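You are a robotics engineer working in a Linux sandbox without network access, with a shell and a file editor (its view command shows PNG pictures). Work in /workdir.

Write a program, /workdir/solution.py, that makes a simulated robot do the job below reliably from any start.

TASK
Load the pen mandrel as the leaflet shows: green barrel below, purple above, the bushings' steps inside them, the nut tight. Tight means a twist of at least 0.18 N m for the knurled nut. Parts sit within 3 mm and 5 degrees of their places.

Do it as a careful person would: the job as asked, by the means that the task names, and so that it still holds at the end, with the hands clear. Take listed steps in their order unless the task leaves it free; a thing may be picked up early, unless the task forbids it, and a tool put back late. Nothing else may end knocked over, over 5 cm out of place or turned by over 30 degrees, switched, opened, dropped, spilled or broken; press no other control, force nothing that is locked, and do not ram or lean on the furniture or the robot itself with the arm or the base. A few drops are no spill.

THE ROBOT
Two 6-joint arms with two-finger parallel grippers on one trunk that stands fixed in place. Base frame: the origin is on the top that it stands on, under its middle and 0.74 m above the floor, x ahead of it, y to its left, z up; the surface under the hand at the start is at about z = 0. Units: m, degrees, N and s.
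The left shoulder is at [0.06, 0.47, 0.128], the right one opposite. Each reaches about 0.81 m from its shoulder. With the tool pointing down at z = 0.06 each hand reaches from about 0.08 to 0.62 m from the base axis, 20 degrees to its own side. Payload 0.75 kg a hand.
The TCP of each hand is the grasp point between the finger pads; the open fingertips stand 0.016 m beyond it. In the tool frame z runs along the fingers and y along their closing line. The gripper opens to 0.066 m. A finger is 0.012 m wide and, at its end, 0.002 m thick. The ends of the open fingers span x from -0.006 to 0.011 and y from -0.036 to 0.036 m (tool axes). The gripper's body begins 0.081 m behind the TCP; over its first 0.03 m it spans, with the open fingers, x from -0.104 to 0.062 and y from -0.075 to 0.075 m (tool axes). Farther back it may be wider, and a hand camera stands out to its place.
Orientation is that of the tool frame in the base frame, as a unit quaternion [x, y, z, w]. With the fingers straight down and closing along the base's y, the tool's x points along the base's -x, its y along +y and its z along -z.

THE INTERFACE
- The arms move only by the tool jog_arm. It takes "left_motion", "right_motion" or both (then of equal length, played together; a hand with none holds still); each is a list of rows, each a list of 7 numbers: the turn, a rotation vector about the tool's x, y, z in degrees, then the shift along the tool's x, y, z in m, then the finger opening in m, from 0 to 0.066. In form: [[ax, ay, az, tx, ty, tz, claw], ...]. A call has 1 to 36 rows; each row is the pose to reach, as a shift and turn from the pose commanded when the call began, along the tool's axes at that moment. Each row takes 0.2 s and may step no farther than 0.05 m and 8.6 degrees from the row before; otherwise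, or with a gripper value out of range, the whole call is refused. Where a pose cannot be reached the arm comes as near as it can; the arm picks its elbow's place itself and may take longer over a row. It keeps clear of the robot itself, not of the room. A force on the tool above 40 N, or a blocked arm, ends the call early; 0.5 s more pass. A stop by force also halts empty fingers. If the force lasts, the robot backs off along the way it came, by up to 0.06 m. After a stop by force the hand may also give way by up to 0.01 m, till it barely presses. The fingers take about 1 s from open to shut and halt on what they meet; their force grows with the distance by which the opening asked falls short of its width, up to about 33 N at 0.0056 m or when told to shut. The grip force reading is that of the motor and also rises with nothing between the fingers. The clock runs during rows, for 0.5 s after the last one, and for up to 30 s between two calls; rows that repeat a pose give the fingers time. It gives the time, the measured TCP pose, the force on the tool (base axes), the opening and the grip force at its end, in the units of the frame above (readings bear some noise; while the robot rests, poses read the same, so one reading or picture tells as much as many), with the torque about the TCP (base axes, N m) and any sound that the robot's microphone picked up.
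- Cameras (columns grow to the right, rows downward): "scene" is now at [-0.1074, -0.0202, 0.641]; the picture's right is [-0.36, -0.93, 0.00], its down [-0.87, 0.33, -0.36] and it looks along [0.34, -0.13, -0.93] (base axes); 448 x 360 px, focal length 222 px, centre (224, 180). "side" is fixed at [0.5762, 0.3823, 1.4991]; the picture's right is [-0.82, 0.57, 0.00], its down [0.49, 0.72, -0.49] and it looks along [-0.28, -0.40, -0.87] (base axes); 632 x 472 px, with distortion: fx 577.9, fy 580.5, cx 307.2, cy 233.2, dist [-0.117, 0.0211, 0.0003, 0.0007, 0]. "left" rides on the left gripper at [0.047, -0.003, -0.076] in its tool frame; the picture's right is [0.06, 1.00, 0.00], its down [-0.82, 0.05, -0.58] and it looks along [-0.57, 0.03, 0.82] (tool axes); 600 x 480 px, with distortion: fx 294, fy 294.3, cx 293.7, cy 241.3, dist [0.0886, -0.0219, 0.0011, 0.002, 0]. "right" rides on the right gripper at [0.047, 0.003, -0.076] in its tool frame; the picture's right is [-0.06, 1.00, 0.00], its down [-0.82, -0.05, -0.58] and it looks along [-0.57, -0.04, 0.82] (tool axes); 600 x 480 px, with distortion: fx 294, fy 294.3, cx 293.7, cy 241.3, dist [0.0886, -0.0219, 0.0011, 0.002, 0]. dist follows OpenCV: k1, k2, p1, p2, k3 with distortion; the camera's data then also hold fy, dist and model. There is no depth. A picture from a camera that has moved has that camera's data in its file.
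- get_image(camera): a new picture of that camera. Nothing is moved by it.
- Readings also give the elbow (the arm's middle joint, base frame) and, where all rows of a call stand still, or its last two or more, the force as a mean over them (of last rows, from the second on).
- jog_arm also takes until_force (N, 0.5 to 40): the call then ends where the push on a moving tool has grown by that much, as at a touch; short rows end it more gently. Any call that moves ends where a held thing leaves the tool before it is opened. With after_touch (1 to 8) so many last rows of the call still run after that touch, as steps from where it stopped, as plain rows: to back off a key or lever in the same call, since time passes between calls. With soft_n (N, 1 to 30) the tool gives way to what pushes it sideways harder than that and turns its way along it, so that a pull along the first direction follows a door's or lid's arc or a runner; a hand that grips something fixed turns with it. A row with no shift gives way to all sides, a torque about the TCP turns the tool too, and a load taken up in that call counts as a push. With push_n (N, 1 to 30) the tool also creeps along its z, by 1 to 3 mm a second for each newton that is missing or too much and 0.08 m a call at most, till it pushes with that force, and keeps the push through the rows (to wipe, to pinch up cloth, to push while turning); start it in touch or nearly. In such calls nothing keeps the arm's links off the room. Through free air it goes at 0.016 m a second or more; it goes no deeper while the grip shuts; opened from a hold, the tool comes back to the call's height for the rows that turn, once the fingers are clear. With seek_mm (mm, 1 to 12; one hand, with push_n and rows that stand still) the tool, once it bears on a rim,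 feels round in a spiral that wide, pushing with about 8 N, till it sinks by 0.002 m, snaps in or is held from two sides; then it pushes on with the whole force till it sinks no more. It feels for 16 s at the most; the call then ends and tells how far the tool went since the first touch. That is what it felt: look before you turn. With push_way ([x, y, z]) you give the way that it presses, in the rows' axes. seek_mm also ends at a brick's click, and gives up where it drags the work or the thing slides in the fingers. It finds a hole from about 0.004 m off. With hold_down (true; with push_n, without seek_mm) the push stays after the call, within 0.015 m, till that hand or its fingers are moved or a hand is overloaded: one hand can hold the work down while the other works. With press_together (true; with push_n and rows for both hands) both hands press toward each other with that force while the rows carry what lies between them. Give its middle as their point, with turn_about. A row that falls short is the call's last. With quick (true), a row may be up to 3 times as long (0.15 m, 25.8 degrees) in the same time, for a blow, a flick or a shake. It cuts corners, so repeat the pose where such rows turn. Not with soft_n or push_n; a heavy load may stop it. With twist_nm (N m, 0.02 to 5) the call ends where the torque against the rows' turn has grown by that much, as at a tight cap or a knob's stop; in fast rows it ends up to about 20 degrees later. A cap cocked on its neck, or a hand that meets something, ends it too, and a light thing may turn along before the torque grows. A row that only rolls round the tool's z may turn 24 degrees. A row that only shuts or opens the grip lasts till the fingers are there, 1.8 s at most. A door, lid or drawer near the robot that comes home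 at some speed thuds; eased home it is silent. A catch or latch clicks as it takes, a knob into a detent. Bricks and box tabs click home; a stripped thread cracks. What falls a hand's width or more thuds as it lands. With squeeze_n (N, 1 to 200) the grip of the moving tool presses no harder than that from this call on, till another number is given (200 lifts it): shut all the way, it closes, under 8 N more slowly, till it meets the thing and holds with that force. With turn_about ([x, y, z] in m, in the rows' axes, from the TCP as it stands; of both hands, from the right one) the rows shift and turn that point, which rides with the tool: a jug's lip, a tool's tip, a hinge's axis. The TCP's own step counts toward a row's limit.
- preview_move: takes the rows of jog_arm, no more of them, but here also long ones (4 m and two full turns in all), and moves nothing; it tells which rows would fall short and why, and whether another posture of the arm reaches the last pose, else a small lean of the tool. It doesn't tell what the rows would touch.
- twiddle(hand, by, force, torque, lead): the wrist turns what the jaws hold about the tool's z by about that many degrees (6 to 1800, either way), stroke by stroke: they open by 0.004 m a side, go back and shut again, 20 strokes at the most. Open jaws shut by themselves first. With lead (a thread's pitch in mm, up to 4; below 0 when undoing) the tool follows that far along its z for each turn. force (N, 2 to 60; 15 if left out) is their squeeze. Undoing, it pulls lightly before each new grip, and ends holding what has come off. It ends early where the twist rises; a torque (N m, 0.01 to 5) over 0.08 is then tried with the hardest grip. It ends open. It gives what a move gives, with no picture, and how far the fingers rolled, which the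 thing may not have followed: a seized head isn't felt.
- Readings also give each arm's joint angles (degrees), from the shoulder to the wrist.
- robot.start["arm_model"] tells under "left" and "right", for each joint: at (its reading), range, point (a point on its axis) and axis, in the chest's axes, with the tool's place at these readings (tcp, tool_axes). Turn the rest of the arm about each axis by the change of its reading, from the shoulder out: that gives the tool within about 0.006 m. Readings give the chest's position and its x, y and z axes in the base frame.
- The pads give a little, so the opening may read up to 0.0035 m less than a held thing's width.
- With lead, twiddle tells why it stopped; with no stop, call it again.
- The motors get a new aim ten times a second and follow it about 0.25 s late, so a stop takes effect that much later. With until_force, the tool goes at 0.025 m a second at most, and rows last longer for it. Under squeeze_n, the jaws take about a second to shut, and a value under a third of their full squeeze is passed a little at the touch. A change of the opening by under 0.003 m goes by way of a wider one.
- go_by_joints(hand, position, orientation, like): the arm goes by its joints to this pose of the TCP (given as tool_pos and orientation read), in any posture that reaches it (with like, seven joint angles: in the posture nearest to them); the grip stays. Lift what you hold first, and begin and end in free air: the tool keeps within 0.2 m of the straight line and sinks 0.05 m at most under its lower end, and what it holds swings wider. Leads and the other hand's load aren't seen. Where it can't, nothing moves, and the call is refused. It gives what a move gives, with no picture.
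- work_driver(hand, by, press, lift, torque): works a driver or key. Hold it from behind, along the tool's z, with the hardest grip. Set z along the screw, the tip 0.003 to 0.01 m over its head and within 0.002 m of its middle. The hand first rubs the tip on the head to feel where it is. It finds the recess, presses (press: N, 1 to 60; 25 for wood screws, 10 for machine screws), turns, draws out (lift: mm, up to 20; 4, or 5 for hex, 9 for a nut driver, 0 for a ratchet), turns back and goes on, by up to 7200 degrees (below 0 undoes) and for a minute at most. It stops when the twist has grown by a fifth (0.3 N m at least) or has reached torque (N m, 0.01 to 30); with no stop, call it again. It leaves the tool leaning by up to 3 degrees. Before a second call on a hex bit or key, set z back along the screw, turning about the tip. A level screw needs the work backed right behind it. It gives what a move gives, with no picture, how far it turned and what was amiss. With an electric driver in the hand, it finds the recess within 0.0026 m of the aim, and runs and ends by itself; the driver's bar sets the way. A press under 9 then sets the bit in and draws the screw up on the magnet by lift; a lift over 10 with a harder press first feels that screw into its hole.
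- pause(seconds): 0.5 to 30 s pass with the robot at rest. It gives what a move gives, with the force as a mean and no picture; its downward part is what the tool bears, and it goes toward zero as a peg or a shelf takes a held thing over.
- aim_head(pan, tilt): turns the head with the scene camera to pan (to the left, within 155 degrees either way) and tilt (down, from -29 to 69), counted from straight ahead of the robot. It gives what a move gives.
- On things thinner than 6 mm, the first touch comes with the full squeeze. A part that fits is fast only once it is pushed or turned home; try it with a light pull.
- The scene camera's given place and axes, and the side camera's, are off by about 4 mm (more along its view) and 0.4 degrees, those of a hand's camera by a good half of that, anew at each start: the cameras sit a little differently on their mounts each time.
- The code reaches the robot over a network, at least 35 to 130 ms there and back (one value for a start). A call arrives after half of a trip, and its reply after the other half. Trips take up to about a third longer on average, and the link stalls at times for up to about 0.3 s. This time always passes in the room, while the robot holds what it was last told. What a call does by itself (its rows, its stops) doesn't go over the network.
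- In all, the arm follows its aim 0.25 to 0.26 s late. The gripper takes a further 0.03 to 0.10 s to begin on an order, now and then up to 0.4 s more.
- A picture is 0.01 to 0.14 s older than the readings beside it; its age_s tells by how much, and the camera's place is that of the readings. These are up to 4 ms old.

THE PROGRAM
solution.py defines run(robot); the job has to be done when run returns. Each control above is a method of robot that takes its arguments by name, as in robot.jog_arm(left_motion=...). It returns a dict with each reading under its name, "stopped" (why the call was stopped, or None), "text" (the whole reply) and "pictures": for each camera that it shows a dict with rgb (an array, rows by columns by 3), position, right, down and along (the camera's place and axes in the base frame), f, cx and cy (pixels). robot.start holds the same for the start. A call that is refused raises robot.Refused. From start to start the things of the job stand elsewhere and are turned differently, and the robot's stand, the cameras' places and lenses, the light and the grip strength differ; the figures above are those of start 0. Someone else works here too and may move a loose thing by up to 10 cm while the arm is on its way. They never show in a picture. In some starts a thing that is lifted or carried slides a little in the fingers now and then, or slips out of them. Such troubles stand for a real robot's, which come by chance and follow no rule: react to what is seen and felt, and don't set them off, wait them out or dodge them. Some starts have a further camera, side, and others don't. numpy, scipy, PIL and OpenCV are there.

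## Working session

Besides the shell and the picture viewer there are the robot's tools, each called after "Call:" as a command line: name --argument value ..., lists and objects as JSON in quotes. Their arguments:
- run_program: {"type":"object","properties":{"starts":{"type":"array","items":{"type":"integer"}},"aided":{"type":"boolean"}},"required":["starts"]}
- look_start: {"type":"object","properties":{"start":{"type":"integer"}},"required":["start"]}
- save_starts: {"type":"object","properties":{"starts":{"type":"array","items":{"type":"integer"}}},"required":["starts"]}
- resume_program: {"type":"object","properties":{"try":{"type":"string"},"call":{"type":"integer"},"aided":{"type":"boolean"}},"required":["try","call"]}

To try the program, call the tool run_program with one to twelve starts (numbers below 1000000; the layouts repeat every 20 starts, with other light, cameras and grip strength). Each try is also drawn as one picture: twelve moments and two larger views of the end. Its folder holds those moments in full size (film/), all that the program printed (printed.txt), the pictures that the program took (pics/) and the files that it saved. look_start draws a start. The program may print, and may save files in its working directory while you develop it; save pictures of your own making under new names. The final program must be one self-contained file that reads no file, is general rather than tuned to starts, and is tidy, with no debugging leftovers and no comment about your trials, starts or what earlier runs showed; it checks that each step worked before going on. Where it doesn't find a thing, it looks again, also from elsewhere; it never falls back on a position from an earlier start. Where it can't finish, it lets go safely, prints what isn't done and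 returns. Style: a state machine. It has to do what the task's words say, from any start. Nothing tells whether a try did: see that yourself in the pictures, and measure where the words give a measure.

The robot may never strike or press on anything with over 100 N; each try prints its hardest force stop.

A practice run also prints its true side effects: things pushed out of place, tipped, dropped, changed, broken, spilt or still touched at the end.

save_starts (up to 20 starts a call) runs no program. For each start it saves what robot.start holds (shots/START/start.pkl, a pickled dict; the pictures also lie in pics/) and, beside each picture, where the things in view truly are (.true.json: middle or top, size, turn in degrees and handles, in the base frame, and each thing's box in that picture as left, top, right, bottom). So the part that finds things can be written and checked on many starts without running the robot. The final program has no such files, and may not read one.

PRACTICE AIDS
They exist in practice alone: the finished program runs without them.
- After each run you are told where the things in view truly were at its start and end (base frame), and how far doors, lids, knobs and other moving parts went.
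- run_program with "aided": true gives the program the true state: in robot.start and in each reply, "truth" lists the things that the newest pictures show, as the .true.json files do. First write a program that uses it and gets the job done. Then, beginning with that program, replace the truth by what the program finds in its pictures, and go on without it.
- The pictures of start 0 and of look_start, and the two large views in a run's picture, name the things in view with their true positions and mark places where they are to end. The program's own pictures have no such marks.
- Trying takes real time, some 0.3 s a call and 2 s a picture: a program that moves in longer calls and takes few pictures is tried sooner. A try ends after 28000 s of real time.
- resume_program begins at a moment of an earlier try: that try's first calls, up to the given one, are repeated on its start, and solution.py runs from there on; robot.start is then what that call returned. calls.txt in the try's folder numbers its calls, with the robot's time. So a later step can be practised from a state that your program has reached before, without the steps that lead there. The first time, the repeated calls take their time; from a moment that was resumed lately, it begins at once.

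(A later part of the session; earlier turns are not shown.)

Call:
run_program --starts '[20,22,23,24,25,26,27,28]' --aided true

```text
start 20: the program ran to its end; ended at 421 s after 246 calls; force stops 0; side effects: none; picture: runs/013_start20/film.png
truly, at the start (base frame, m): black spacer middle [0.165, -0.12, 0.024], turned 90.0 degrees; green pen barrel middle [0.235, -0.37, 0.041], turned 90.0 degrees; double bushing middle [0.165, 0.0, 0.03], turned 90.0 degrees; purple pen barrel middle [0.235, -0.09, 0.036], turned 90.0 degrees; knurled nut middle [0.2, -0.46, 0.023], turned -90.0 degrees; mandrel leaflet middle [0.423, -0.329, 0.133], turned -91.0 degrees; blue t-shirt middle [0.342, 0.233, 0.031]; mandrel stand middle [0.2, -0.23, 0.126], turned -90.0 degrees; mandrel parts board middle [0.2, -0.23, 0.013], turned -90.0 degrees; folded green t-shirt middle [0.095, 0.195, 0.031], turned -89.0 degrees
truly, at the end (base frame, m): black spacer middle [0.165, -0.12, 0.024], turned 90.0 degrees; end bushing middle [0.2, -0.229, 0.081], turned 133.0 degrees; green pen barrel middle [0.235, -0.37, 0.041], turned 90.0 degrees; purple pen barrel middle [0.235, -0.09, 0.036], turned 90.0 degrees; black spacer middle [0.2, -0.229, 0.06], turned 132.0 degrees; knurled nut middle [0.2, -0.46, 0.023], turned -90.0 degrees; blue t-shirt middle [0.342, 0.233, 0.031]; mandrel leaflet middle [0.423, -0.329, 0.133], turned -91.0 degrees; mandrel stand middle [0.2, -0.229, 0.126], turned -90.0 degrees; mandrel parts board middle [0.2, -0.23, 0.013], turned -90.0 degrees; folded green t-shirt middle [0.095, 0.195, 0.031], turned -89.0 degrees
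nurled nut': 0.77}
       [ 0.1675 -0.1211  0.014 ] {'black spacer': 0.77, 'upper end bushing': 0.48, 'double bushing': 0.45}
       [ 0.2382 -0.0912  0.014 ] {'purple barrel': 0.71}
       [ 0.169  -0.0008  0.016 ] {'double bushing': 0.64, 'upper end bushing': 0.57, 'black spacer': 0.44}
[200] t=326.0 choose green barrel
the green barrel is not to be seen
[200] t=326.0 recover green barrel
[200] t=326.0 get_clear green barrel
[202] t=336.7 take_stock green barrel
      rod [-0.2  0.1  0.  -0.2  1.1  1.1] agr 0.87
      truth: [ 0.2   -0.229] yaw -90.0 end bushing [0.0, 0.0] z[0.07, 0.091] t0; black spacer [0.0, 0.0] z[0.05, 0.07] t0
      rise green barrel None
[204] t=341.5 search green barrel
      scene Scene(board=array([ 0.202 , -0.2318,  0.016 ]), yaw=np.float64(89.80967028934957), foot=array([ 0.2021, -0.2316,  0.016 ]))
       [ 0.1682 -0.061   0.016 ] {'upper end bushing': 0.78, 'double bushing': 0.66, 'black spacer': 0.51}
       [ 0.1676 -0.1211  0.014 ] {'black spacer': 0.78, 'upper end bushing': 0.49, 'double bushing': 0.46}
       [ 0.2015 -0.4626  0.014 ] {'knurled nut': 0.75}
       [ 0.2381 -0.0912  0.014 ] {'purple barrel': 0.71}
       [ 0.1687 -0.0007  0.016 ] {'double bushing': 0.66, 'upper end bushing': 0.57, 'black spacer': 0.45}
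[222] t=366.8 choose green barrel
the green barrel is not to be seen
[222] t=366.8 recover green barrel
[222] t=366.8 get_clear green barrel
[224] t=379.4 take_stock green barrel
      rod [-0.2  0.1  0.  -0.3  1.3  1. ] agr 0.86
      truth: [ 0.2   -0.229] yaw -90.0 end bushing [0.0, 0.0] z[0.07, 0.091] t0; black spacer [0.0, 0.0] z[0.05, 0.07] t0
      rise green barrel None
[226] t=384.2 search green barrel
      scene Scene(board=array([ 0.202 , -0.2318,  0.016 ]), yaw=np.float64(89.80967028934957), foot=array([ 0.2021, -0.2316,  0.016 ]))
       [ 0.1675 -0.1217  0.014 ] {'black spacer': 0.78, 'upper end bushing': 0.49, 'double bushing': 0.45}
       [ 0.1682 -0.0617  0.016 ] {'upper end bushing': 0.78, 'double bushing': 0.64, 'black spacer': 0.51}
       [ 0.2015 -0.4626  0.014 ] {'knurled nut': 0.77}
       [ 0.2381 -0.0909  0.014 ] {'purple barrel': 0.72}
       [ 0.1684 -0.0007  0.016 ] {'double bushing': 0.6, 'upper end bushing': 0.53, 'black spacer': 0.42}
[244] t=409.5 choose green barrel
the green barrel is not to be seen
[244] t=409.5 give_up green barrel
[244] t=409.5 get_clear green barrel
not loaded: green barrel, double bushing, purple barrel, upper end bushing, black spacer, knurled nut

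start 22: the program ran to its end; ended at 385 s after 216 calls; force stops 0; side effects: none; picture: runs/013_start22/film.png
truly, at the start (base frame, m): black spacer middle [0.165, -0.12, 0.024], turned 90.0 degrees; green pen barrel middle [0.235, -0.37, 0.041], turned 90.0 degrees; double bushing middle [0.165, 0.0, 0.03], turned 90.0 degrees; purple pen barrel middle [0.235, -0.09, 0.036], turned 90.0 degrees; end bushing middle [0.165, -0.06, 0.027], turned 90.0 degrees; black spacer middle [0.165, -0.34, 0.024], turned 90.0 degrees; knurled nut middle [0.2, -0.46, 0.023], turned -90.0 degrees; mandrel leaflet middle [0.419, -0.326, 0.133], turned -93.0 degrees; blue t-shirt middle [0.342, 0.233, 0.031]; red t-shirt middle [0.668, -0.323, 0.031]; mandrel stand middle [0.2, -0.23, 0.126], turned -90.0 degrees; mandrel parts board middle [0.2, -0.23, 0.013], turned -90.0 degrees; folded green t-shirt middle [0.095, 0.195, 0.031], turned -89.0 degrees; folded green t-shirt middle [0.105, 0.199, 0.01], turned -91.0 degrees
truly, at the end (base frame, m): black spacer middle [0.165, -0.12, 0.024], turned 90.0 degrees; end bushing middle [0.2, -0.23, 0.081], turned 132.0 degrees; green pen barrel middle [0.235, -0.37, 0.041], turned 90.0 degrees; double bushing middle [0.165, 0.0, 0.03], turned 90.0 degrees; purple pen barrel middle [0.235, -0.09, 0.036], turned 90.0 degrees; black spacer middle [0.2, -0.23, 0.06], turned 131.0 degrees; knurled nut middle [0.2, -0.46, 0.023], turned -90.0 degrees; blue t-shirt middle [0.342, 0.233, 0.031]; mandrel leaflet middle [0.419, -0.326, 0.133], turned -93.0 degrees; mandrel stand middle [0.2, -0.23, 0.126], turned -90.0 degrees; mandrel parts board middle [0.2, -0.23, 0.013], turned -90.0 degrees; folded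 green t-shirt middle [0.095, 0.195, 0.031], turned -89.0 degrees; folded green t-shirt middle [0.105, 0.199, 0.01], turned -91.0 degrees
0.014 ] {'knurled nut': 0.74}
       [ 0.171 -0.062  0.016] {'upper end bushing': 0.72, 'double bushing': 0.6, 'black spacer': 0.52}
       [ 0.2403 -0.0928  0.014 ] {'purple barrel': 0.7}
       [ 0.1713 -0.0022  0.016 ] {'double bushing': 0.56, 'upper end bushing': 0.5, 'black spacer': 0.41}
[170] t=292.1 choose green barrel
the green barrel is not to be seen
[170] t=292.1 recover green barrel
[170] t=292.1 get_clear green barrel
[172] t=301.9 take_stock green barrel
      rod [ 0.2 -0.2  0.  -1.3 -1.4  0.5] agr 0.81
      truth: [ 0.2  -0.23] yaw -90.0 end bushing [0.0, 0.0] z[0.07, 0.091] t0; black spacer [0.0, 0.0] z[0.05, 0.07] t0
      rise green barrel None
[174] t=306.8 search green barrel
      scene Scene(board=array([ 0.2042, -0.2326,  0.016 ]), yaw=np.float64(89.51182597563101), foot=array([ 0.2042, -0.2326,  0.016 ]))
       [ 0.1709 -0.0614  0.016 ] {'upper end bushing': 0.77, 'double bushing': 0.63, 'black spacer': 0.51}
       [ 0.1706 -0.1218  0.014 ] {'black spacer': 0.75, 'upper end bushing': 0.49, 'double bushing': 0.46}
       [ 0.2024 -0.4633  0.014 ] {'knurled nut': 0.74}
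       [ 0.2405 -0.093   0.014 ] {'purple barrel': 0.69}
       [ 0.1716 -0.001   0.016 ] {'double bushing': 0.54, 'upper end bushing': 0.5, 'black spacer': 0.42}
[192] t=333.1 choose green barrel
the green barrel is not to be seen
[192] t=333.1 recover green barrel
[192] t=333.1 get_clear green barrel
[194] t=343.6 take_stock green barrel
      rod [ 0.1 -0.  -0.  -0.7 -1.3  0.6] agr 0.82
      truth: [ 0.2  -0.23] yaw -90.0 end bushing [0.0, 0.0] z[0.07, 0.091] t0; black spacer [0.0, 0.0] z[0.05, 0.07] t0
      rise green barrel None
[196] t=348.5 search green barrel
      scene Scene(board=array([ 0.2042, -0.2326,  0.016 ]), yaw=np.float64(89.51182597563101), foot=array([ 0.2042, -0.2326,  0.016 ]))
       [ 0.1715 -0.0617  0.016 ] {'upper end bushing': 0.79, 'double bushing': 0.66, 'black spacer': 0.55}
       [ 0.1705 -0.1221  0.014 ] {'black spacer': 0.77, 'upper end bushing': 0.5, 'double bushing': 0.47}
       [ 0.2019 -0.4632  0.014 ] {'knurled nut': 0.74}
       [ 0.2406 -0.0923  0.014 ] {'purple barrel': 0.71}
       [ 0.1709 -0.0016  0.016 ] {'double bushing': 0.59, 'upper end bushing': 0.56, 'black spacer': 0.41}
[214] t=374.8 choose green barrel
the green barrel is not to be seen
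[214] t=374.8 give_up green barrel
[214] t=374.8 get_clear green barrel
not loaded: green barrel, double bushing, purple barrel, upper end bushing, black spacer, knurled nut

start 23: the program ran to its end; ended at 386 s after 205 calls; force stops 0; side effects: none; picture: runs/013_start23/film.png
truly, at the start (base frame, m): black spacer middle [0.165, -0.12, 0.024], turned 90.0 degrees; end bushing middle [0.165, -0.4, 0.025], turned 90.0 degrees; green pen barrel middle [0.235, -0.37, 0.041], turned 90.0 degrees; double bushing middle [0.165, 0.0, 0.03], turned 90.0 degrees; purple pen barrel middle [0.235, -0.09, 0.036], turned 90.0 degrees; end bushing middle [0.165, -0.06, 0.027], turned 90.0 degrees; black spacer middle [0.165, -0.34, 0.024], turned 90.0 degrees; knurled nut middle [0.2, -0.46, 0.023], turned -90.0 degrees; mandrel leaflet middle [0.439, -0.282, 0.133], turned -95.0 degrees; blue t-shirt middle [0.342, 0.233, 0.031]; mandrel stand middle [0.2, -0.23, 0.126], turned -90.0 degrees; red t-shirt middle [0.668, -0.323, 0.031]; mandrel parts board middle [0.2, -0.23, 0.013], turned -90.0 degrees; folded green t-shirt middle [0.095, 0.195, 0.031], turned -89.0 degrees; folded green t-shirt middle [0.105, 0.199, 0.01], turned -91.0 degrees
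truly, at the end (base frame, m): black spacer middle [0.165, -0.12, 0.024], turned 90.0 degrees; end bushing middle [0.2, -0.23, 0.081], turned 131.0 degrees; green pen barrel middle [0.235, -0.37, 0.041], turned 90.0 degrees; double bushing middle [0.165, 0.0, 0.03], turned 90.0 degrees; purple pen barrel middle [0.235, -0.09, 0.036], turned 90.0 degrees; end bushing middle [0.165, -0.06, 0.027], turned 90.0 degrees; black spacer middle [0.2, -0.229, 0.06], turned 131.0 degrees; knurled nut middle [0.2, -0.46, 0.023], turned -90.0 degrees; blue t-shirt middle [0.342, 0.233, 0.031]; mandrel leaflet middle [0.439, -0.282, 0.133], turned -95.0 degrees; mandrel stand middle [0.2, -0.23, 0.126], turned -90.0 degrees; mandrel parts board middle [0.2, -0.23, 0.013], turned -90.0 degrees; folded green t-shirt middle [0.095, 0.195, 0.031], turned -89.0 degrees; folded green t-shirt middle [0.105, 0.199, 0.01], turned -91.0 degrees
4617  0.014 ] {'knurled nut': 0.76}
       [ 0.1672 -0.0601  0.016 ] {'upper end bushing': 0.76, 'double bushing': 0.63, 'black spacer': 0.49}
       [ 0.2367 -0.0903  0.014 ] {'purple barrel': 0.72}
       [0.1671 0.0011 0.016 ] {'double bushing': 0.65, 'upper end bushing': 0.56, 'black spacer': 0.44}
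[159] t=290.3 choose green barrel
the green barrel is not to be seen
[159] t=290.3 recover green barrel
[159] t=290.3 get_clear green barrel
[161] t=301.3 take_stock green barrel
      rod [-0.2  0.1  0.   0.3  0.2  0.9] agr 0.81
      truth: [ 0.2  -0.23] yaw -90.0 end bushing [0.0, 0.0] z[0.07, 0.091] t0; black spacer [0.0, 1.0] z[0.05, 0.07] t0
      rise green barrel None
[163] t=306.2 search green barrel
      scene Scene(board=array([ 0.2016, -0.2305,  0.016 ]), yaw=np.float64(89.9550915379852), foot=array([ 0.2015, -0.2304,  0.016 ]))
       [ 0.1666 -0.0597  0.016 ] {'upper end bushing': 0.78, 'double bushing': 0.65, 'black spacer': 0.5}
       [ 0.167  -0.1206  0.014 ] {'black spacer': 0.77, 'upper end bushing': 0.51, 'double bushing': 0.46}
       [ 0.2012 -0.4612  0.014 ] {'knurled nut': 0.76}
       [ 0.2367 -0.0898  0.014 ] {'purple barrel': 0.74}
       [0.1669 0.0005 0.016 ] {'double bushing': 0.63, 'upper end bushing': 0.59, 'black spacer': 0.42}
[181] t=332.6 choose green barrel
the green barrel is not to be seen
[181] t=332.6 recover green barrel
[181] t=332.6 get_clear green barrel
[183] t=344.1 take_stock green barrel
      rod [-0.2  0.1  0.   0.4  0.3  1.1] agr 0.83
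      truth: [ 0.2  -0.23] yaw -90.0 end bushing [0.0, 0.0] z[0.07, 0.091] t0; black spacer [0.0, 1.0] z[0.05, 0.07] t0
      rise green barrel None
[185] t=349.0 search green barrel
      scene Scene(board=array([ 0.2016, -0.2305,  0.016 ]), yaw=np.float64(89.9550915379852), foot=array([ 0.2015, -0.2304,  0.016 ]))
       [ 0.1673 -0.1204  0.014 ] {'black spacer': 0.77, 'upper end bushing': 0.5, 'double bushing': 0.45}
       [ 0.2014 -0.4617  0.014 ] {'knurled nut': 0.77}
       [ 0.167  -0.0604  0.016 ] {'upper end bushing': 0.77, 'double bushing': 0.62, 'black spacer': 0.5}
       [ 0.237  -0.0896  0.014 ] {'purple barrel': 0.72}
       [0.167  0.0006 0.016 ] {'double bushing': 0.67, 'upper end bushing': 0.59, 'black spacer': 0.47}
[203] t=375.4 choose green barrel
the green barrel is not to be seen
[203] t=375.4 give_up green barrel
[203] t=375.4 get_clear green barrel
not loaded: green barrel, double bushing, purple barrel, upper end bushing, black spacer, knurled nut

start 24: the program ran to its end; ended at 378 s after 209 calls; force stops 0; side effects: none; picture: runs/013_start24/film.png
truly, at the start (base frame, m): green pen barrel middle [0.235, -0.37, 0.041], turned 90.0 degrees; purple pen barrel middle [0.235, -0.09, 0.036], turned 90.0 degrees; knurled nut middle [0.2, -0.46, 0.023], turned -90.0 degrees; mandrel leaflet middle [0.424, -0.329, 0.133], turned -98.0 degrees; blue t-shirt middle [0.342, 0.233, 0.031]; mandrel stand middle [0.2, -0.23, 0.126], turned -90.0 degrees; mandrel parts board middle [0.2, -0.23, 0.013], turned -90.0 degrees; folded green t-shirt middle [0.095, 0.195, 0.031], turned -89.0 degrees
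truly, at the end (base frame, m): end bushing middle [0.2, -0.229, 0.081], turned 132.0 degrees; green pen barrel middle [0.235, -0.37, 0.041], turned 90.0 degrees; purple pen barrel middle [0.235, -0.09, 0.036], turned 90.0 degrees; black spacer middle [0.2, -0.229, 0.06], turned 131.0 degrees; knurled nut middle [0.2, -0.46, 0.023], turned -90.0 degrees; blue t-shirt middle [0.342, 0.233, 0.031]; mandrel leaflet middle [0.424, -0.329, 0.133], turned -98.0 degrees; mandrel stand middle [0.2, -0.229, 0.126], turned -90.0 degrees; mandrel parts board middle [0.2, -0.23, 0.013], turned -90.0 degrees; folded green t-shirt middle [0.095, 0.195, 0.031], turned -89.0 degrees
 {'knurled nut': 0.76}
       [ 0.1703 -0.0616  0.016 ] {'upper end bushing': 0.74, 'double bushing': 0.6, 'black spacer': 0.49}
       [ 0.2399 -0.0921  0.014 ] {'purple barrel': 0.71}
       [ 0.1701 -0.0007  0.016 ] {'double bushing': 0.6, 'upper end bushing': 0.51, 'black spacer': 0.42}
[163] t=287.0 choose green barrel
the green barrel is not to be seen
[163] t=287.0 recover green barrel
[163] t=287.0 get_clear green barrel
[165] t=298.1 take_stock green barrel
      rod [-0.2  0.1  0.   0.1  0.8  0.7] agr 0.80
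      truth: [ 0.2   -0.229] yaw -90.0 end bushing [0.0, 0.0] z[0.07, 0.091] t0; black spacer [0.0, 0.0] z[0.05, 0.07] t0
      rise green barrel None
[167] t=302.9 search green barrel
      scene Scene(board=array([ 0.2033, -0.232 ,  0.016 ]), yaw=np.float64(89.52171797007821), foot=array([ 0.2032, -0.232 ,  0.016 ]))
       [ 0.1691 -0.1215  0.014 ] {'black spacer': 0.78, 'upper end bushing': 0.48, 'double bushing': 0.45}
       [ 0.1697 -0.0611  0.016 ] {'upper end bushing': 0.77, 'double bushing': 0.63, 'black spacer': 0.48}
       [ 0.2019 -0.4631  0.014 ] {'knurled nut': 0.75}
       [ 0.2397 -0.0914  0.014 ] {'purple barrel': 0.7}
       [ 0.1705 -0.0006  0.016 ] {'double bushing': 0.59, 'upper end bushing': 0.52, 'black spacer': 0.4}
[185] t=328.4 choose green barrel
the green barrel is not to be seen
[185] t=328.4 recover green barrel
[185] t=328.4 get_clear green barrel
[187] t=338.3 take_stock green barrel
      rod [-0.2  0.1  0.   0.   0.9  0.5] agr 0.79
      truth: [ 0.2   -0.229] yaw -90.0 end bushing [0.0, 0.0] z[0.07, 0.091] t0; black spacer [0.0, 0.0] z[0.05, 0.07] t0
      rise green barrel None
[189] t=343.1 search green barrel
      scene Scene(board=array([ 0.2033, -0.232 ,  0.016 ]), yaw=np.float64(89.52171797007821), foot=array([ 0.2032, -0.232 ,  0.016 ]))
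       [ 0.1703 -0.0612  0.016 ] {'upper end bushing': 0.77, 'double bushing': 0.65, 'black spacer': 0.52}
       [ 0.1692 -0.1215  0.014 ] {'black spacer': 0.77, 'upper end bushing': 0.49, 'double bushing': 0.45}
       [ 0.2018 -0.4626  0.014 ] {'knurled nut': 0.75}
       [ 0.2398 -0.0915  0.014 ] {'purple barrel': 0.7}
       [ 0.1701 -0.0006  0.016 ] {'double bushing': 0.61, 'upper end bushing': 0.53, 'black spacer': 0.41}
[207] t=368.4 choose green barrel
the green barrel is not to be seen
[207] t=368.4 give_up green barrel
[207] t=368.4 get_clear green barrel
not loaded: green barrel, double bushing, purple barrel, upper end bushing, black spacer, knurled nut

start 25: the program ran to its end; ended at 417 s after 242 calls; force stops 0; side effects: none; picture: runs/013_start25/film.png
truly, at the start (base frame, m): green pen barrel middle [0.235, -0.37, 0.041], turned 90.0 degrees; purple pen barrel middle [0.235, -0.09, 0.036], turned 90.0 degrees; knurled nut middle [0.2, -0.46, 0.023], turned -90.0 degrees; mandrel leaflet middle [0.429, -0.304, 0.133], turned -82.0 degrees; blue t-shirt middle [0.342, 0.233, 0.031]; mandrel stand middle [0.2, -0.23, 0.126], turned -90.0 degrees; mandrel parts board middle [0.2, -0.23, 0.013], turned -90.0 degrees; folded green t-shirt middle [0.095, 0.195, 0.031], turned -89.0 degrees
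truly, at the end (base frame, m): end bushing middle [0.2, -0.23, 0.081], turned 96.0 degrees; green pen barrel middle [0.235, -0.37, 0.041], turned 90.0 degrees; purple pen barrel middle [0.235, -0.09, 0.036], turned 90.0 degrees; black spacer middle [0.2, -0.229, 0.06], turned 133.0 degrees; knurled nut middle [0.2, -0.46, 0.023], turned -90.0 degrees; blue t-shirt middle [0.342, 0.233, 0.031]; mandrel leaflet middle [0.429, -0.304, 0.133], turned -82.0 degrees; mandrel stand middle [0.2, -0.23, 0.126], turned -90.0 degrees; mandrel parts board middle [0.2, -0.23, 0.013], turned -90.0 degrees; folded green t-shirt middle [0.095, 0.195, 0.031], turned -89.0 degrees
] {'upper end bushing': 0.75, 'double bushing': 0.63, 'black spacer': 0.49}
       [ 0.204  -0.4658  0.014 ] {'knurled nut': 0.75}
       [ 0.2454 -0.0957  0.014 ] {'purple barrel': 0.69}
       [ 0.1765 -0.0045  0.016 ] {'double bushing': 0.59, 'upper end bushing': 0.53, 'black spacer': 0.43}
[196] t=326.6 choose green barrel
the green barrel is not to be seen
[196] t=326.6 recover green barrel
[196] t=326.6 get_clear green barrel
[198] t=335.3 take_stock green barrel
      rod [-0.3  0.2  0.   0.2  0.4  0.5] agr 0.87
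      truth: [ 0.2  -0.23] yaw -90.0 end bushing [0.0, 0.0] z[0.07, 0.091] t0; black spacer [0.0, 1.0] z[0.05, 0.07] t0
      rise green barrel None
[200] t=340.1 search green barrel
      scene Scene(board=array([ 0.2078, -0.2354,  0.016 ]), yaw=np.float64(89.07232294004302), foot=array([ 0.2079, -0.2354,  0.016 ]))
       [ 0.1762 -0.064   0.016 ] {'upper end bushing': 0.77, 'double bushing': 0.66, 'black spacer': 0.49}
       [ 0.204  -0.4659  0.014 ] {'knurled nut': 0.76}
       [ 0.1749 -0.1248  0.014 ] {'black spacer': 0.76, 'upper end bushing': 0.48, 'double bushing': 0.44}
       [ 0.2449 -0.0959  0.014 ] {'purple barrel': 0.7}
       [ 0.1768 -0.0045  0.016 ] {'double bushing': 0.61, 'upper end bushing': 0.55, 'black spacer': 0.44}
[218] t=366.2 choose green barrel
the green barrel is not to be seen
[218] t=366.2 recover green barrel
[218] t=366.2 get_clear green barrel
[220] t=376.0 take_stock green barrel
      rod [-0.3  0.2  0.   0.   0.7  0.5] agr 0.83
      truth: [ 0.2  -0.23] yaw -90.0 end bushing [0.0, 0.0] z[0.07, 0.091] t0; black spacer [0.0, 1.0] z[0.05, 0.07] t0
      rise green barrel None
[222] t=380.8 search green barrel
      scene Scene(board=array([ 0.2078, -0.2354,  0.016 ]), yaw=np.float64(89.07232294004302), foot=array([ 0.2079, -0.2354,  0.016 ]))
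       [ 0.1756 -0.0643  0.016 ] {'upper end bushing': 0.77, 'double bushing': 0.63, 'black spacer': 0.47}
       [ 0.1741 -0.1246  0.014 ] {'black spacer': 0.76, 'upper end bushing': 0.48, 'double bushing': 0.45}
       [ 0.2038 -0.4661  0.014 ] {'knurled nut': 0.75}
       [ 0.2454 -0.0961  0.014 ] {'purple barrel': 0.7}
       [ 0.1769 -0.0046  0.016 ] {'double bushing': 0.59, 'upper end bushing': 0.54, 'black spacer': 0.42}
[240] t=406.6 choose green barrel
the green barrel is not to be seen
[240] t=406.6 give_up green barrel
[240] t=406.6 get_clear green barrel
not loaded: green barrel, double bushing, purple barrel, upper end bushing, black spacer, knurled nut

start 26: the program ran to its end; ended at 804 s after 312 calls; force stops 0; side effects: none; picture: runs/013_start26/film.png
truly, at the start (base frame, m): black spacer middle [0.165, -0.12, 0.024], turned 90.0 degrees; green pen barrel middle [0.235, -0.37, 0.041], turned 90.0 degrees; purple pen barrel middle [0.235, -0.09, 0.036], turned 90.0 degrees; black spacer middle [0.165, -0.34, 0.024], turned 90.0 degrees; knurled nut middle [0.2, -0.46, 0.023], turned -90.0 degrees; mandrel leaflet middle [0.436, -0.315, 0.133], turned -97.0 degrees; blue t-shirt middle [0.342, 0.233, 0.031]; mandrel stand middle [0.2, -0.23, 0.126], turned -90.0 degrees; red t-shirt middle [0.668, -0.323, 0.031]; mandrel parts board middle [0.2, -0.23, 0.013], turned -90.0 degrees; folded green t-shirt middle [0.095, 0.195, 0.031], turned -89.0 degrees; folded green t-shirt middle [0.105, 0.199, 0.01], turned -91.0 degrees
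truly, at the end (base frame, m): black spacer middle [0.201, -0.23, 0.22], turned 147.0 degrees; end bushing middle [0.201, -0.23, 0.08], turned 161.0 degrees; green pen barrel middle [0.201, -0.23, 0.111], turned 130.0 degrees; double bushing middle [0.201, -0.23, 0.145], turned 60.0 degrees; purple pen barrel middle [0.201, -0.23, 0.174], turned 83.0 degrees; end bushing middle [0.202, -0.23, 0.199], turned 43.0 degrees; black spacer middle [0.201, -0.23, 0.06], turned 155.0 degrees; knurled nut middle [0.201, -0.23, 0.24], turned 177.0 degrees; mandrel stand middle [0.201, -0.23, 0.126], turned -92.0 degrees; mandrel parts board middle [0.2, -0.23, 0.013], turned -90.0 degrees; blue t-shirt middle [0.342, 0.233, 0.031]; mandrel leaflet middle [0.436, -0.315, 0.133], turned -97.0 degrees; folded green t-shirt middle [0.095, 0.195, 0.031], turned -89.0 degrees; folded green t-shirt middle [0.105, 0.199, 0.01], turned -91.0 degrees
 -0.5] agr 0.93
      truth: [ 0.201 -0.23 ] yaw -92.0 black spacer [0.0, 0.0] z[0.21, 0.23] t0; green pen barrel [0.0, 0.0] z[0.084, 0.138] t0; double bushing [0.0, 0.0] z[0.131, 0.159] t0; purple pen barrel [0.0, 0.0] z[0.152, 0.196] t0; end bushing [1.0, 0.0] z[0.189, 0.21] t180; black spacer [0.0, 0.0] z[0.05, 0.07] t0; knurled nut [0.0, 0.0] z[0.231, 0.249] t0
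      settle True [-0.1 -0.2 -0.3  0.5 -0.2  0.3]
-12 0.04 -16.4 [-0.03, -0.04, -0.02] [3.7, 5.4, 1.8] 0.0406 None [] [('knurled', [0.201, -0.23], -168.0), ('mandrel', [0.201, -0.23], -92.0)]
3 0.04 -13.6 [0.13, -0.04, 0.05] [2.7, 3.9, 1.2] 0.0406 None [] [('knurled', [0.201, -0.23], -168.0), ('mandrel', [0.201, -0.23], -92.0)]
3 0.04 -10.8 [0.11, -0.04, 0.01] [1.9, 4.3, 1.0] 0.0406 None [] [('knurled', [0.201, -0.23], -168.0), ('mandrel', [0.201, -0.23], -92.0)]
0 0 -10.5 [-0.26, 0.0, 0.0] [1.3, 3.8, 0.2] 0.0269 None [] [('knurled', [0.201, -0.23], -168.0), ('mandrel', [0.201, -0.23], -92.0)]
1.5 0 -9.1 [-0.24, 0.13, 0.05] [4.2, 6.7, 4.8] 0.0269 None [] [('knurled', [0.201, -0.23], -170.0), ('mandrel', [0.201, -0.23], -92.0)]
1.5 0 -7.9 [-0.15, 0.09, 0.04] [4.6, 5.0, 1.9] 0.0269 None [] [('knurled', [0.201, -0.23], -171.0), ('mandrel', [0.201, -0.23], -92.0)]
1.5 0 -6.4 [-0.22, 0.1, 0.06] [3.5, 5.4, 1.6] 0.0269 None [] [('knurled', [0.201, -0.23], -172.0), ('mandrel', [0.201, -0.23], -92.0)]
1.5 0 -5.1 [-0.25, 0.03, 0.0] [2.8, 5.8, 1.0] 0.0269 None [] [('knurled', [0.201, -0.23], -174.0), ('mandrel', [0.201, -0.23], -92.0)]
1.5 0 -3.5 [-0.19, 0.0, 0.01] [2.9, 5.8, 1.5] 0.0269 None [] [('knurled', [0.201, -0.23], -175.0), ('mandrel', [0.201, -0.23], -92.0)]
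1.5 0 -1.6 [-0.2, 0.03, 0.06] [4.4, 5.6, 1.3] 0.0269 None [] [('knurled', [0.201, -0.23], -177.0), ('mandrel', [0.201, -0.23], -92.0)]
1.5 0 -0.4 [-0.19, 0.07, 0.05] [4.2, 5.0, 1.8] 0.0269 None [] [('knurled', [0.201, -0.23], -178.0), ('mandrel', [0.201, -0.23], -92.0)]
1.5 0 1.5 [-0.11, 0.07, 0.01] [3.2, 2.2, 0.0] 0.0269 None [] [('knurled', [0.201, -0.23], 180.0), ('mandrel', [0.201, -0.23], -92.0)]
1.5 0 2.9 [-0.09, 0.02, 0.05] [3.5, 2.7, 0.1] 0.0269 None [] [('knurled', [0.201, -0.23], 178.0), ('mandrel', [0.201, -0.23], -92.0)]
1.5 0 4.2 [-0.11, 0.01, 0.03] [1.7, 2.2, 0.2] 0.0269 None [] [('knurled', [0.201, -0.23], 177.0), ('mandrel', [0.201, -0.23], -92.0)]
0 0.045 4.7 [0.04, -0.01, 0.03] [1.9, 3.1, -0.2] 0.0448 None [] [('knurled', [0.201, -0.23], 177.0), ('mandrel', [0.201, -0.23], -92.0)]
[309] t=779.1 let_go 
[311] t=801.0 finish

start 27: the program ran to its end; ended at 847 s after 341 calls; force stops 0; side effects: none; picture: runs/013_start27/film.png
truly, at the start (base frame, m): green pen barrel middle [0.235, -0.37, 0.041], turned 90.0 degrees; purple pen barrel middle [0.235, -0.09, 0.036], turned 90.0 degrees; black spacer middle [0.165, -0.34, 0.024], turned 90.0 degrees; knurled nut middle [0.2, -0.46, 0.023], turned -90.0 degrees; mandrel leaflet middle [0.419, -0.269, 0.133], turned -91.0 degrees; blue t-shirt middle [0.342, 0.233, 0.031]; red t-shirt middle [0.668, -0.323, 0.031]; mandrel stand middle [0.2, -0.23, 0.126], turned -90.0 degrees; mandrel parts board middle [0.2, -0.23, 0.013], turned -90.0 degrees; folded green t-shirt middle [0.095, 0.195, 0.031], turned -89.0 degrees; folded green t-shirt middle [0.105, 0.199, 0.01], turned -91.0 degrees
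truly, at the end (base frame, m): black spacer middle [0.204, -0.242, 0.22], turned 40.0 degrees; green pen barrel middle [0.204, -0.243, 0.111], turned 112.0 degrees; purple pen barrel middle [0.204, -0.242, 0.174], turned 66.0 degrees; end bushing middle [0.204, -0.242, 0.199], turned 57.0 degrees; black spacer middle [0.205, -0.242, 0.06], turned 114.0 degrees; knurled nut middle [0.205, -0.242, 0.239], turned 12.0 degrees; mandrel stand middle [0.205, -0.242, 0.126], turned -109.0 degrees; mandrel parts board middle [0.2, -0.23, 0.013], turned -90.0 degrees; blue t-shirt middle [0.342, 0.233, 0.031]; mandrel leaflet middle [0.419, -0.269, 0.133], turned -91.0 degrees; folded green t-shirt middle [0.095, 0.195, 0.031], turned -89.0 degrees; folded green t-shirt middle [0.105, 0.199, 0.01], turned -91.0 degrees
0; purple pen barrel [-1.0, 0.0] z[0.152, 0.196] t0; end bushing [-1.0, 0.0] z[0.189, 0.21] t180; black spacer [0.0, 0.0] z[0.05, 0.07] t0; knurled nut [0.0, 0.0] z[0.23, 0.248] t0
      rise knurled nut None
[293] t=769.2 search knurled nut
      scene Scene(board=array([ 0.1995, -0.2306,  0.016 ]), yaw=np.float64(89.72154030586607), foot=array([ 0.1995, -0.2307,  0.016 ]))
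[311] t=794.4 choose knurled nut
the knurled nut is not to be seen
[311] t=794.4 recover knurled nut
[311] t=794.4 get_clear knurled nut
[313] t=799.1 take_stock knurled nut
      rod [-1.  -0.3  0.   3.8 -7.6 -0.5] agr 0.66
      truth: [ 0.205 -0.242] yaw -109.0 black spacer [-1.0, 0.0] z[0.21, 0.23] t0; end bushing [-1.0, 0.0] z[0.07, 0.091] t0; green pen barrel [-1.0, -1.0] z[0.084, 0.138] t0; double bushing [-1.0, 0.0] z[0.131, 0.159] t0; purple pen barrel [-1.0, 0.0] z[0.152, 0.196] t0; end bushing [-1.0, 0.0] z[0.189, 0.21] t180; black spacer [0.0, 0.0] z[0.05, 0.07] t0; knurled nut [0.0, 0.0] z[0.23, 0.248] t0
      rise knurled nut None
[315] t=803.9 search knurled nut
      scene Scene(board=array([ 0.1995, -0.2306,  0.016 ]), yaw=np.float64(89.72154030586607), foot=array([ 0.1995, -0.2307,  0.016 ]))
[333] t=829.5 choose knurled nut
the knurled nut is not to be seen
[333] t=829.5 recover knurled nut
[333] t=829.5 get_clear knurled nut
[335] t=834.4 take_stock knurled nut
      rod [ -0.3  -0.   -0.    4.1 -12.    0.2] agr 0.62
      truth: [ 0.205 -0.242] yaw -109.0 black spacer [-1.0, 0.0] z[0.21, 0.23] t0; end bushing [-1.0, 0.0] z[0.07, 0.091] t0; green pen barrel [-1.0, -1.0] z[0.084, 0.138] t0; double bushing [-1.0, 0.0] z[0.131, 0.159] t0; purple pen barrel [-1.0, 0.0] z[0.152, 0.196] t0; end bushing [-1.0, 0.0] z[0.189, 0.21] t180; black spacer [0.0, 0.0] z[0.05, 0.07] t0; knurled nut [0.0, 0.0] z[0.23, 0.248] t0
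      rise knurled nut 0.8
[337] t=839.2 check knurled nut
      rod [-0.7  0.2 -0.   5.6 -9.8 -0.1] agr 0.71
      truth: [ 0.205 -0.242] yaw -109.0 black spacer [-1.0, 0.0] z[0.21, 0.23] t0; end bushing [-1.0, 0.0] z[0.07, 0.091] t0; green pen barrel [-1.0, -1.0] z[0.084, 0.138] t0; double bushing [-1.0, 0.0] z[0.131, 0.159] t0; purple pen barrel [-1.0, 0.0] z[0.152, 0.196] t0; end bushing [-1.0, 0.0] z[0.189, 0.21] t180; black spacer [0.0, 0.0] z[0.05, 0.07] t0; knurled nut [0.0, 0.0] z[0.23, 0.248] t0
      rise knurled nut None
the knurled nut is not on the rod
[339] t=841.5 give_up knurled nut
[339] t=841.5 get_clear knurled nut
not loaded: knurled nut

start 28: the program ran to its end; ended at 790 s after 390 calls; force stops 0; side effects: none; picture: runs/013_start28/film.png
truly, at the start (base frame, m): black spacer middle [0.165, -0.12, 0.024], turned 90.0 degrees; green pen barrel middle [0.235, -0.37, 0.041], turned 90.0 degrees; purple pen barrel middle [0.235, -0.09, 0.036], turned 90.0 degrees; black spacer middle [0.165, -0.34, 0.024], turned 90.0 degrees; knurled nut middle [0.2, -0.46, 0.023], turned -90.0 degrees; mandrel leaflet middle [0.421, -0.331, 0.133], turned -95.0 degrees; blue t-shirt middle [0.342, 0.233, 0.031]; mandrel stand middle [0.2, -0.23, 0.126], turned -90.0 degrees; mandrel parts board middle [0.2, -0.23, 0.013], turned -90.0 degrees; folded green t-shirt middle [0.095, 0.195, 0.031], turned -89.0 degrees
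truly, at the end (base frame, m): black spacer middle [0.198, -0.231, 0.22], turned 48.0 degrees; green pen barrel middle [0.198, -0.231, 0.111], turned 129.0 degrees; purple pen barrel middle [0.198, -0.231, 0.174], turned 83.0 degrees; end bushing middle [0.198, -0.231, 0.199], turned 62.0 degrees; knurled nut middle [0.198, -0.231, 0.242], turned 162.0 degrees; mandrel stand middle [0.198, -0.231, 0.126], turned -94.0 degrees; mandrel parts board middle [0.2, -0.23, 0.013], turned -90.0 degrees; blue t-shirt middle [0.342, 0.233, 0.031]; mandrel leaflet middle [0.421, -0.331, 0.133], turned -95.0 degrees; folded green t-shirt middle [0.095, 0.195, 0.031], turned -89.0 degrees; folded green t-shirt middle [0.105, 0.199, 0.01], turned -91.0 degrees
t 3.3
[376] t=766.0 reseat knurled nut
the knurled nut does not go down to its seat
[376] t=766.0 recover knurled nut
[376] t=766.0 get_clear knurled nut
[378] t=771.3 take_stock knurled nut
      rod [ 0.   0.   0.  -2.4 -1.2  0.4] agr 0.74
      truth: [ 0.198 -0.231] yaw -94.0 black spacer [0.0, 0.0] z[0.21, 0.23] t0; end bushing [0.0, 0.0] z[0.07, 0.091] t0; green pen barrel [0.0, 0.0] z[0.084, 0.138] t0; double bushing [0.0, 0.0] z[0.131, 0.159] t0; purple pen barrel [0.0, 0.0] z[0.152, 0.196] t0; end bushing [0.0, 0.0] z[0.189, 0.21] t180; black spacer [0.0, 0.0] z[0.05, 0.07] t0; knurled nut [0.0, 0.0] z[0.233, 0.251] t0
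      rise knurled nut 3.3
[380] t=772.8 check knurled nut
      rod [ 0.1  0.   0.  -2.3 -1.6  0.5] agr 0.71
      truth: [ 0.198 -0.231] yaw -94.0 black spacer [0.0, 0.0] z[0.21, 0.23] t0; end bushing [0.0, 0.0] z[0.07, 0.091] t0; green pen barrel [0.0, 0.0] z[0.084, 0.138] t0; double bushing [0.0, 0.0] z[0.131, 0.159] t0; purple pen barrel [0.0, 0.0] z[0.152, 0.196] t0; end bushing [0.0, 0.0] z[0.189, 0.21] t180; black spacer [0.0, 0.0] z[0.05, 0.07] t0; knurled nut [0.0, 0.0] z[0.233, 0.251] t0
      rise knurled nut 3.8
[382] t=775.1 reseat knurled nut
the knurled nut does not go down to its seat
[382] t=775.1 recover knurled nut
[382] t=775.1 get_clear knurled nut
[384] t=780.8 take_stock knurled nut
      rod [ 0.  -0.   0.  -2.8 -1.3  0.4] agr 0.72
      truth: [ 0.198 -0.231] yaw -94.0 black spacer [0.0, 0.0] z[0.21, 0.23] t0; end bushing [0.0, 0.0] z[0.07, 0.091] t0; green pen barrel [0.0, 0.0] z[0.084, 0.138] t0; double bushing [0.0, 0.0] z[0.131, 0.159] t0; purple pen barrel [0.0, 0.0] z[0.152, 0.196] t0; end bushing [0.0, 0.0] z[0.189, 0.21] t180; black spacer [0.0, 0.0] z[0.05, 0.07] t0; knurled nut [0.0, 0.0] z[0.233, 0.251] t0
      rise knurled nut 3.5
[386] t=782.2 check knurled nut
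      rod [ 0.1  0.1  0.  -2.2 -1.5  0.5] agr 0.68
      truth: [ 0.198 -0.231] yaw -94.0 black spacer [0.0, 0.0] z[0.21, 0.23] t0; end bushing [0.0, 0.0] z[0.07, 0.091] t0; green pen barrel [0.0, 0.0] z[0.084, 0.138] t0; double bushing [0.0, 0.0] z[0.131, 0.159] t0; purple pen barrel [0.0, 0.0] z[0.152, 0.196] t0; end bushing [0.0, 0.0] z[0.189, 0.21] t180; black spacer [0.0, 0.0] z[0.05, 0.07] t0; knurled nut [0.0, 0.0] z[0.233, 0.251] t0
      rise knurled nut 3.3
[388] t=784.5 reseat knurled nut
the knurled nut does not go down to its seat
[388] t=784.5 give_up knurled nut
[388] t=784.5 get_clear knurled nut
not loaded: knurled nut
```

```bash
cd /workdir; for s in 20 22 23; do grep -n -A14 "scene Scene" runs/013_start$s/printed.txt | head -12 | cut -c1-150; grep -n -m3 -B6 "^the " runs/013_start$s/printed.txt | head -24| cut -c1-200; done; grep -h "r_read" -B0 runs/013_*/printed.txt | awk '$2<0.14' ; grep -h "hold swing.*lean -16" runs/013_*/printed.txt
```

```text
11:      scene Scene(board=array([ 0.202 , -0.2318,  0.016 ]), yaw=np.float64(89.80967028934957), foot=array([ 0.2021, -0.2316,  0.016 ]))
12-       [ 0.2363 -0.3722  0.014 ] {'green barrel': 0.8}
13-       [ 0.1665 -0.4023  0.014 ] {'lower end bushing': 0.78, 'upper end bushing': 0.65, 'double bushing': 0.61, 'black spacer': 0.29}
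14-       [ 0.1676 -0.1221  0.014 ] {'black spacer': 0.77, 'upper end bushing': 0.44, 'lower end bushing': 0.43, 'double bushing': 0.39}
15-       [ 0.1666 -0.3418  0.014 ] {'black spacer': 0.77, 'upper end bushing': 0.47, 'lower end bushing': 0.46, 'double bushing': 0.44}
16-       [ 0.2009 -0.4625  0.014 ] {'knurled nut': 0.76}
17-       [ 0.2379 -0.0914  0.014 ] {'purple barrel': 0.73}
18-       [ 0.1679 -0.0617  0.016 ] {'upper end bushing': 0.7, 'double bushing': 0.58, 'lower end bushing': 0.44, 'black spacer': 0.42}
19-       [ 0.1681 -0.0012  0.016 ] {'double bushing': 0.62, 'upper end bushing': 0.56, 'lower end bushing': 0.46, 'black spacer': 0.42}
20-[26] t=54.8 choose black spacer
21-[26] t=54.8 approach black spacer
22-the black spacer is out of reach
16-       [ 0.2009 -0.4625  0.014 ] {'knurled nut': 0.76}
17-       [ 0.2379 -0.0914  0.014 ] {'purple barrel': 0.73}
18-       [ 0.1679 -0.0617  0.016 ] {'upper end bushing': 0.7, 'double bushing': 0.58, 'lower end bushing': 0.44, 'black spacer': 0.42}
19-       [ 0.1681 -0.0012  0.016 ] {'double bushing': 0.62, 'upper end bushing': 0.56, 'lower end bushing': 0.46, 'black spacer': 0.42}
20-[26] t=54.8 choose black spacer
21-[26] t=54.8 approach black spacer
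22:the black spacer is out of reach
--
99-[130] t=208.1 let_go lower end bushing
100-[132] t=210.6 check lower end bushing
101-      rod [ 0.4 -0.2  0.  -1.  -0.2  0.5] agr 0.81
102-      truth: [ 0.2   -0.229] yaw -90.0 end bushing [0.0, 0.0] z[0.07, 0.091] t0; black spacer [0.0, 0.0] z[0.05, 0.07] t0
103-      rise lower end bushing 1.0
104-[134] t=211.6 choose green barrel
105:the green barrel is not to be seen
--
114-       [ 0.1685 -0.0613  0.016 ] {'upper end bushing': 0.79, 'double bushing': 0.65, 'black spacer': 0.51}
115-       [ 0.1675 -0.1213  0.014 ] {'black spacer': 0.77, 'upper end bushing': 0.48, 'double bushing': 0.45}
116-       [ 0.2013 -0.4628  0.014 ] {'knurled nut': 0.77}
117-       [ 0.238  -0.0911  0.014 ] {'purple barrel': 0.71}
118-       [ 0.1685 -0.0011  0.016 ] {'double bushing': 0.63, 'upper end bushing': 0.58, 'black spacer': 0.43}
119-[156] t=243.1 choose green barrel
120:the green barrel is not to be seen
11:      scene Scene(board=array([ 0.2042, -0.2326,  0.016 ]), yaw=np.float64(89.51182597563101), foot=array([ 0.2042, -0.2326,  0.016 ]))
12-       [ 0.1675 -0.4031  0.014 ] {'lower end bushing': 0.77, 'upper end bushing': 0.69, 'double bushing': 0.62, 'black spacer': 0.41}
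13-       [ 0.1699 -0.1224  0.014 ] {'black spacer': 0.77, 'lower end bushing': 0.46, 'upper end bushing': 0.45, 'double bushing': 0.42}
14-       [ 0.1679 -0.3427  0.014 ] {'black spacer': 0.76, 'upper end bushing': 0.48, 'lower end bushing': 0.47, 'double bushing': 0.44}
15-       [ 0.2022 -0.4636  0.014 ] {'knurled nut': 0.74}
16-       [ 0.2404 -0.0926  0.014 ] {'purple barrel': 0.7}
17-       [ 0.1706 -0.0622  0.016 ] {'upper end bushing': 0.64, 'double bushing': 0.52, 'lower end bushing': 0.43, 'black spacer': 0.43}
18-       [ 0.1714 -0.002   0.016 ] {'double bushing': 0.55, 'upper end bushing': 0.52, 'lower end bushing': 0.45, 'black spacer': 0.37}
19-[26] t=57.1 choose black spacer
20-[26] t=57.1 approach black spacer
21-      hold swing -30 lean 0 edge 0.0
22-      locate black spacer 0.62 by [-0.2  0.   0.3]
80-[100] t=175.4 let_go lower end bushing
81-[102] t=178.9 check lower end bushing
82-      rod [ 0.3 -0.2  0.  -1.2 -1.8  1.2] agr 0.79
83-      truth: [ 0.2  -0.23] yaw -90.0 end bushing [0.0, 0.0] z[0.07, 0.091] t0; black spacer [0.0, 0.0] z[0.05, 0.07] t0
84-      rise lower end bushing 1.2
85-[104] t=179.8 choose green barrel
86:the green barrel is not to be seen
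--
95-       [ 0.1697 -0.1226  0.014 ] {'black spacer': 0.76, 'upper end bushing': 0.5, 'double bushing': 0.46}
96-       [ 0.1712 -0.0623  0.016 ] {'upper end bushing': 0.74, 'double bushing': 0.63, 'black spacer': 0.52}
97-       [ 0.2022 -0.4635  0.014 ] {'knurled nut': 0.73}
98-       [ 0.2404 -0.0928  0.014 ] {'purple barrel': 0.71}
99-       [ 0.1711 -0.002   0.016 ] {'double bushing': 0.55, 'upper end bushing': 0.52, 'black spacer': 0.4}
100-[126] t=212.4 choose green barrel
101:the green barrel is not to be seen
--
110-       [ 0.1712 -0.0614  0.016 ] {'upper end bushing': 0.78, 'double bushing': 0.65, 'black spacer': 0.53}
111-       [ 0.1705 -0.1217  0.014 ] {'black spacer': 0.75, 'upper end bushing': 0.51, 'double bushing': 0.48}
112-       [ 0.2023 -0.4635  0.014 ] {'knurled nut': 0.74}
113-       [ 0.2404 -0.0926  0.014 ] {'purple barrel': 0.71}
114-       [ 0.1714 -0.0019  0.016 ] {'double bushing': 0.54, 'upper end bushing': 0.49, 'black spacer': 0.39}
115-[148] t=252.9 choose green barrel
116:the green barrel is not to be seen
11:      scene Scene(board=array([ 0.2016, -0.2305,  0.016 ]), yaw=np.float64(89.9550915379852), foot=array([ 0.2015, -0.2304,  0.016 ]))
12-       [ 0.2011 -0.4617  0.014 ] {'knurled nut': 0.77}
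13-       [ 0.1663 -0.3408  0.014 ] {'black spacer': 0.77, 'upper end bushing': 0.51, 'lower end bushing': 0.5, 'double bushing': 0.46}
14-       [ 0.1668 -0.1208  0.014 ] {'black spacer': 0.76, 'upper end bushing': 0.45, 'lower end bushing': 0.43, 'double bushing': 0.4}
15-       [ 0.1666 -0.4014  0.014 ] {'lower end bushing': 0.74, 'upper end bushing': 0.63, 'double bushing': 0.57, 'black spacer': 0.29}
16-       [ 0.2369 -0.0901  0.014 ] {'purple barrel': 0.74}
17-       [ 0.1667 -0.0599  0.016 ] {'upper end bushing': 0.68, 'double bushing': 0.59, 'lower end bushing': 0.45, 'black spacer': 0.43}
18-       [ 0.167  -0.0005  0.016 ] {'double bushing': 0.54, 'upper end bushing': 0.51, 'lower end bushing': 0.44, 'black spacer': 0.42}
19-[26] t=57.6 choose black spacer
20-[26] t=57.6 approach black spacer
21-      hold swing -30 lean 0 edge 0.0
22-      locate black spacer 0.64 by [0.1 0.2 0.3]
80-[89] t=168.4 let_go lower end bushing
81-[91] t=171.6 check lower end bushing
82-      rod [ 0.3 -0.2  0.  -0.8 -1.3  0.4] agr 0.81
83-      truth: [ 0.2  -0.23] yaw -90.0 end bushing [0.0, 0.0] z[0.07, 0.091] t0; black spacer [0.0, 1.0] z[0.05, 0.07] t0
84-      rise lower end bushing 1.0
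85-[93] t=172.4 choose green barrel
86:the green barrel is not to be seen
--
95-       [ 0.1666 -0.1203  0.014 ] {'black spacer': 0.77, 'upper end bushing': 0.49, 'double bushing': 0.45}
96-       [ 0.1669 -0.0599  0.016 ] {'upper end bushing': 0.76, 'double bushing': 0.62, 'black spacer': 0.51}
97-       [ 0.2012 -0.4617  0.014 ] {'knurled nut': 0.76}
98-       [ 0.2367 -0.0898  0.014 ] {'purple barrel': 0.72}
99-       [0.1669 0.0004 0.016 ] {'double bushing': 0.66, 'upper end bushing': 0.57, 'black spacer': 0.46}
100-[115] t=205.5 choose green barrel
101:the green barrel is not to be seen
--
110-       [ 0.1673 -0.0596  0.016 ] {'upper end bushing': 0.79, 'double bushing': 0.66, 'black spacer': 0.51}
111-       [ 0.1666 -0.1204  0.014 ] {'black spacer': 0.78, 'upper end bushing': 0.5, 'double bushing': 0.46}
112-       [ 0.2012 -0.4616  0.014 ] {'knurled nut': 0.76}
113-       [ 0.2369 -0.0903  0.014 ] {'purple barrel': 0.73}
114-       [0.1669 0.0004 0.016 ] {'double bushing': 0.62, 'upper end bushing': 0.55, 'black spacer': 0.43}
115-[137] t=247.8 choose green barrel
116:the green barrel is not to be seen
--
      r_read 0.1271 [ 33.3 -16.2 150.6   0.7  61.8   2.1]
--
--
      r_read 0.1255 [ 32.6 -17.3 151.3   2.3  61.6  -0.9]
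--
--
      r_read 0.1276 [ 33.2 -16.4 150.5   1.   62.   -2.7]
--
--
      r_read 0.1259 [ 32.1 -16.6 150.6   1.9  62.4  -0.6]
--
--
      r_read 0.1265 [ 33.4 -17.1 150.9   1.7  61.9  -1.9]
--
--
      r_read 0.1280 [ 36.1 -18.2 152.1  -1.5  59.7  -1.9]
--
--
--
--
--
--
      r_read 0.1367 [  5.6 -16.7 150.3  -2.2  60.   -3.4]
--
--
      r_read 0.1263 [ 32.4 -17.7 151.6   2.3  61.   -1. ]
--
--
--
--
--
--
      r_read 0.1373 [  3.  -31.  158.2   1.8  51.6  -3.3]
--
--
      r_read 0.1258 [ 34.2 -17.1 151.2   0.3  61.5  -1.6]
--
--
--
--
--
--
      r_read 0.1362 [  3.4 -15.4 149.    1.   62.    0.1]
      hold swing 3 lean -16 edge 2.0
      hold swing 0 lean -16 edge 0.0
      hold swing -0 lean -16 edge 0.0
      hold swing 0 lean -16 edge 0.0
      hold swing 9 lean -16 edge 0.0
      hold swing -3 lean -16 edge 0.0
      hold swing 0 lean -16 edge -3.0
      hold swing -3 lean -16 edge 0.0
      hold swing 3 lean -16 edge 0.0
      hold swing -0 lean -16 edge -3.0
```

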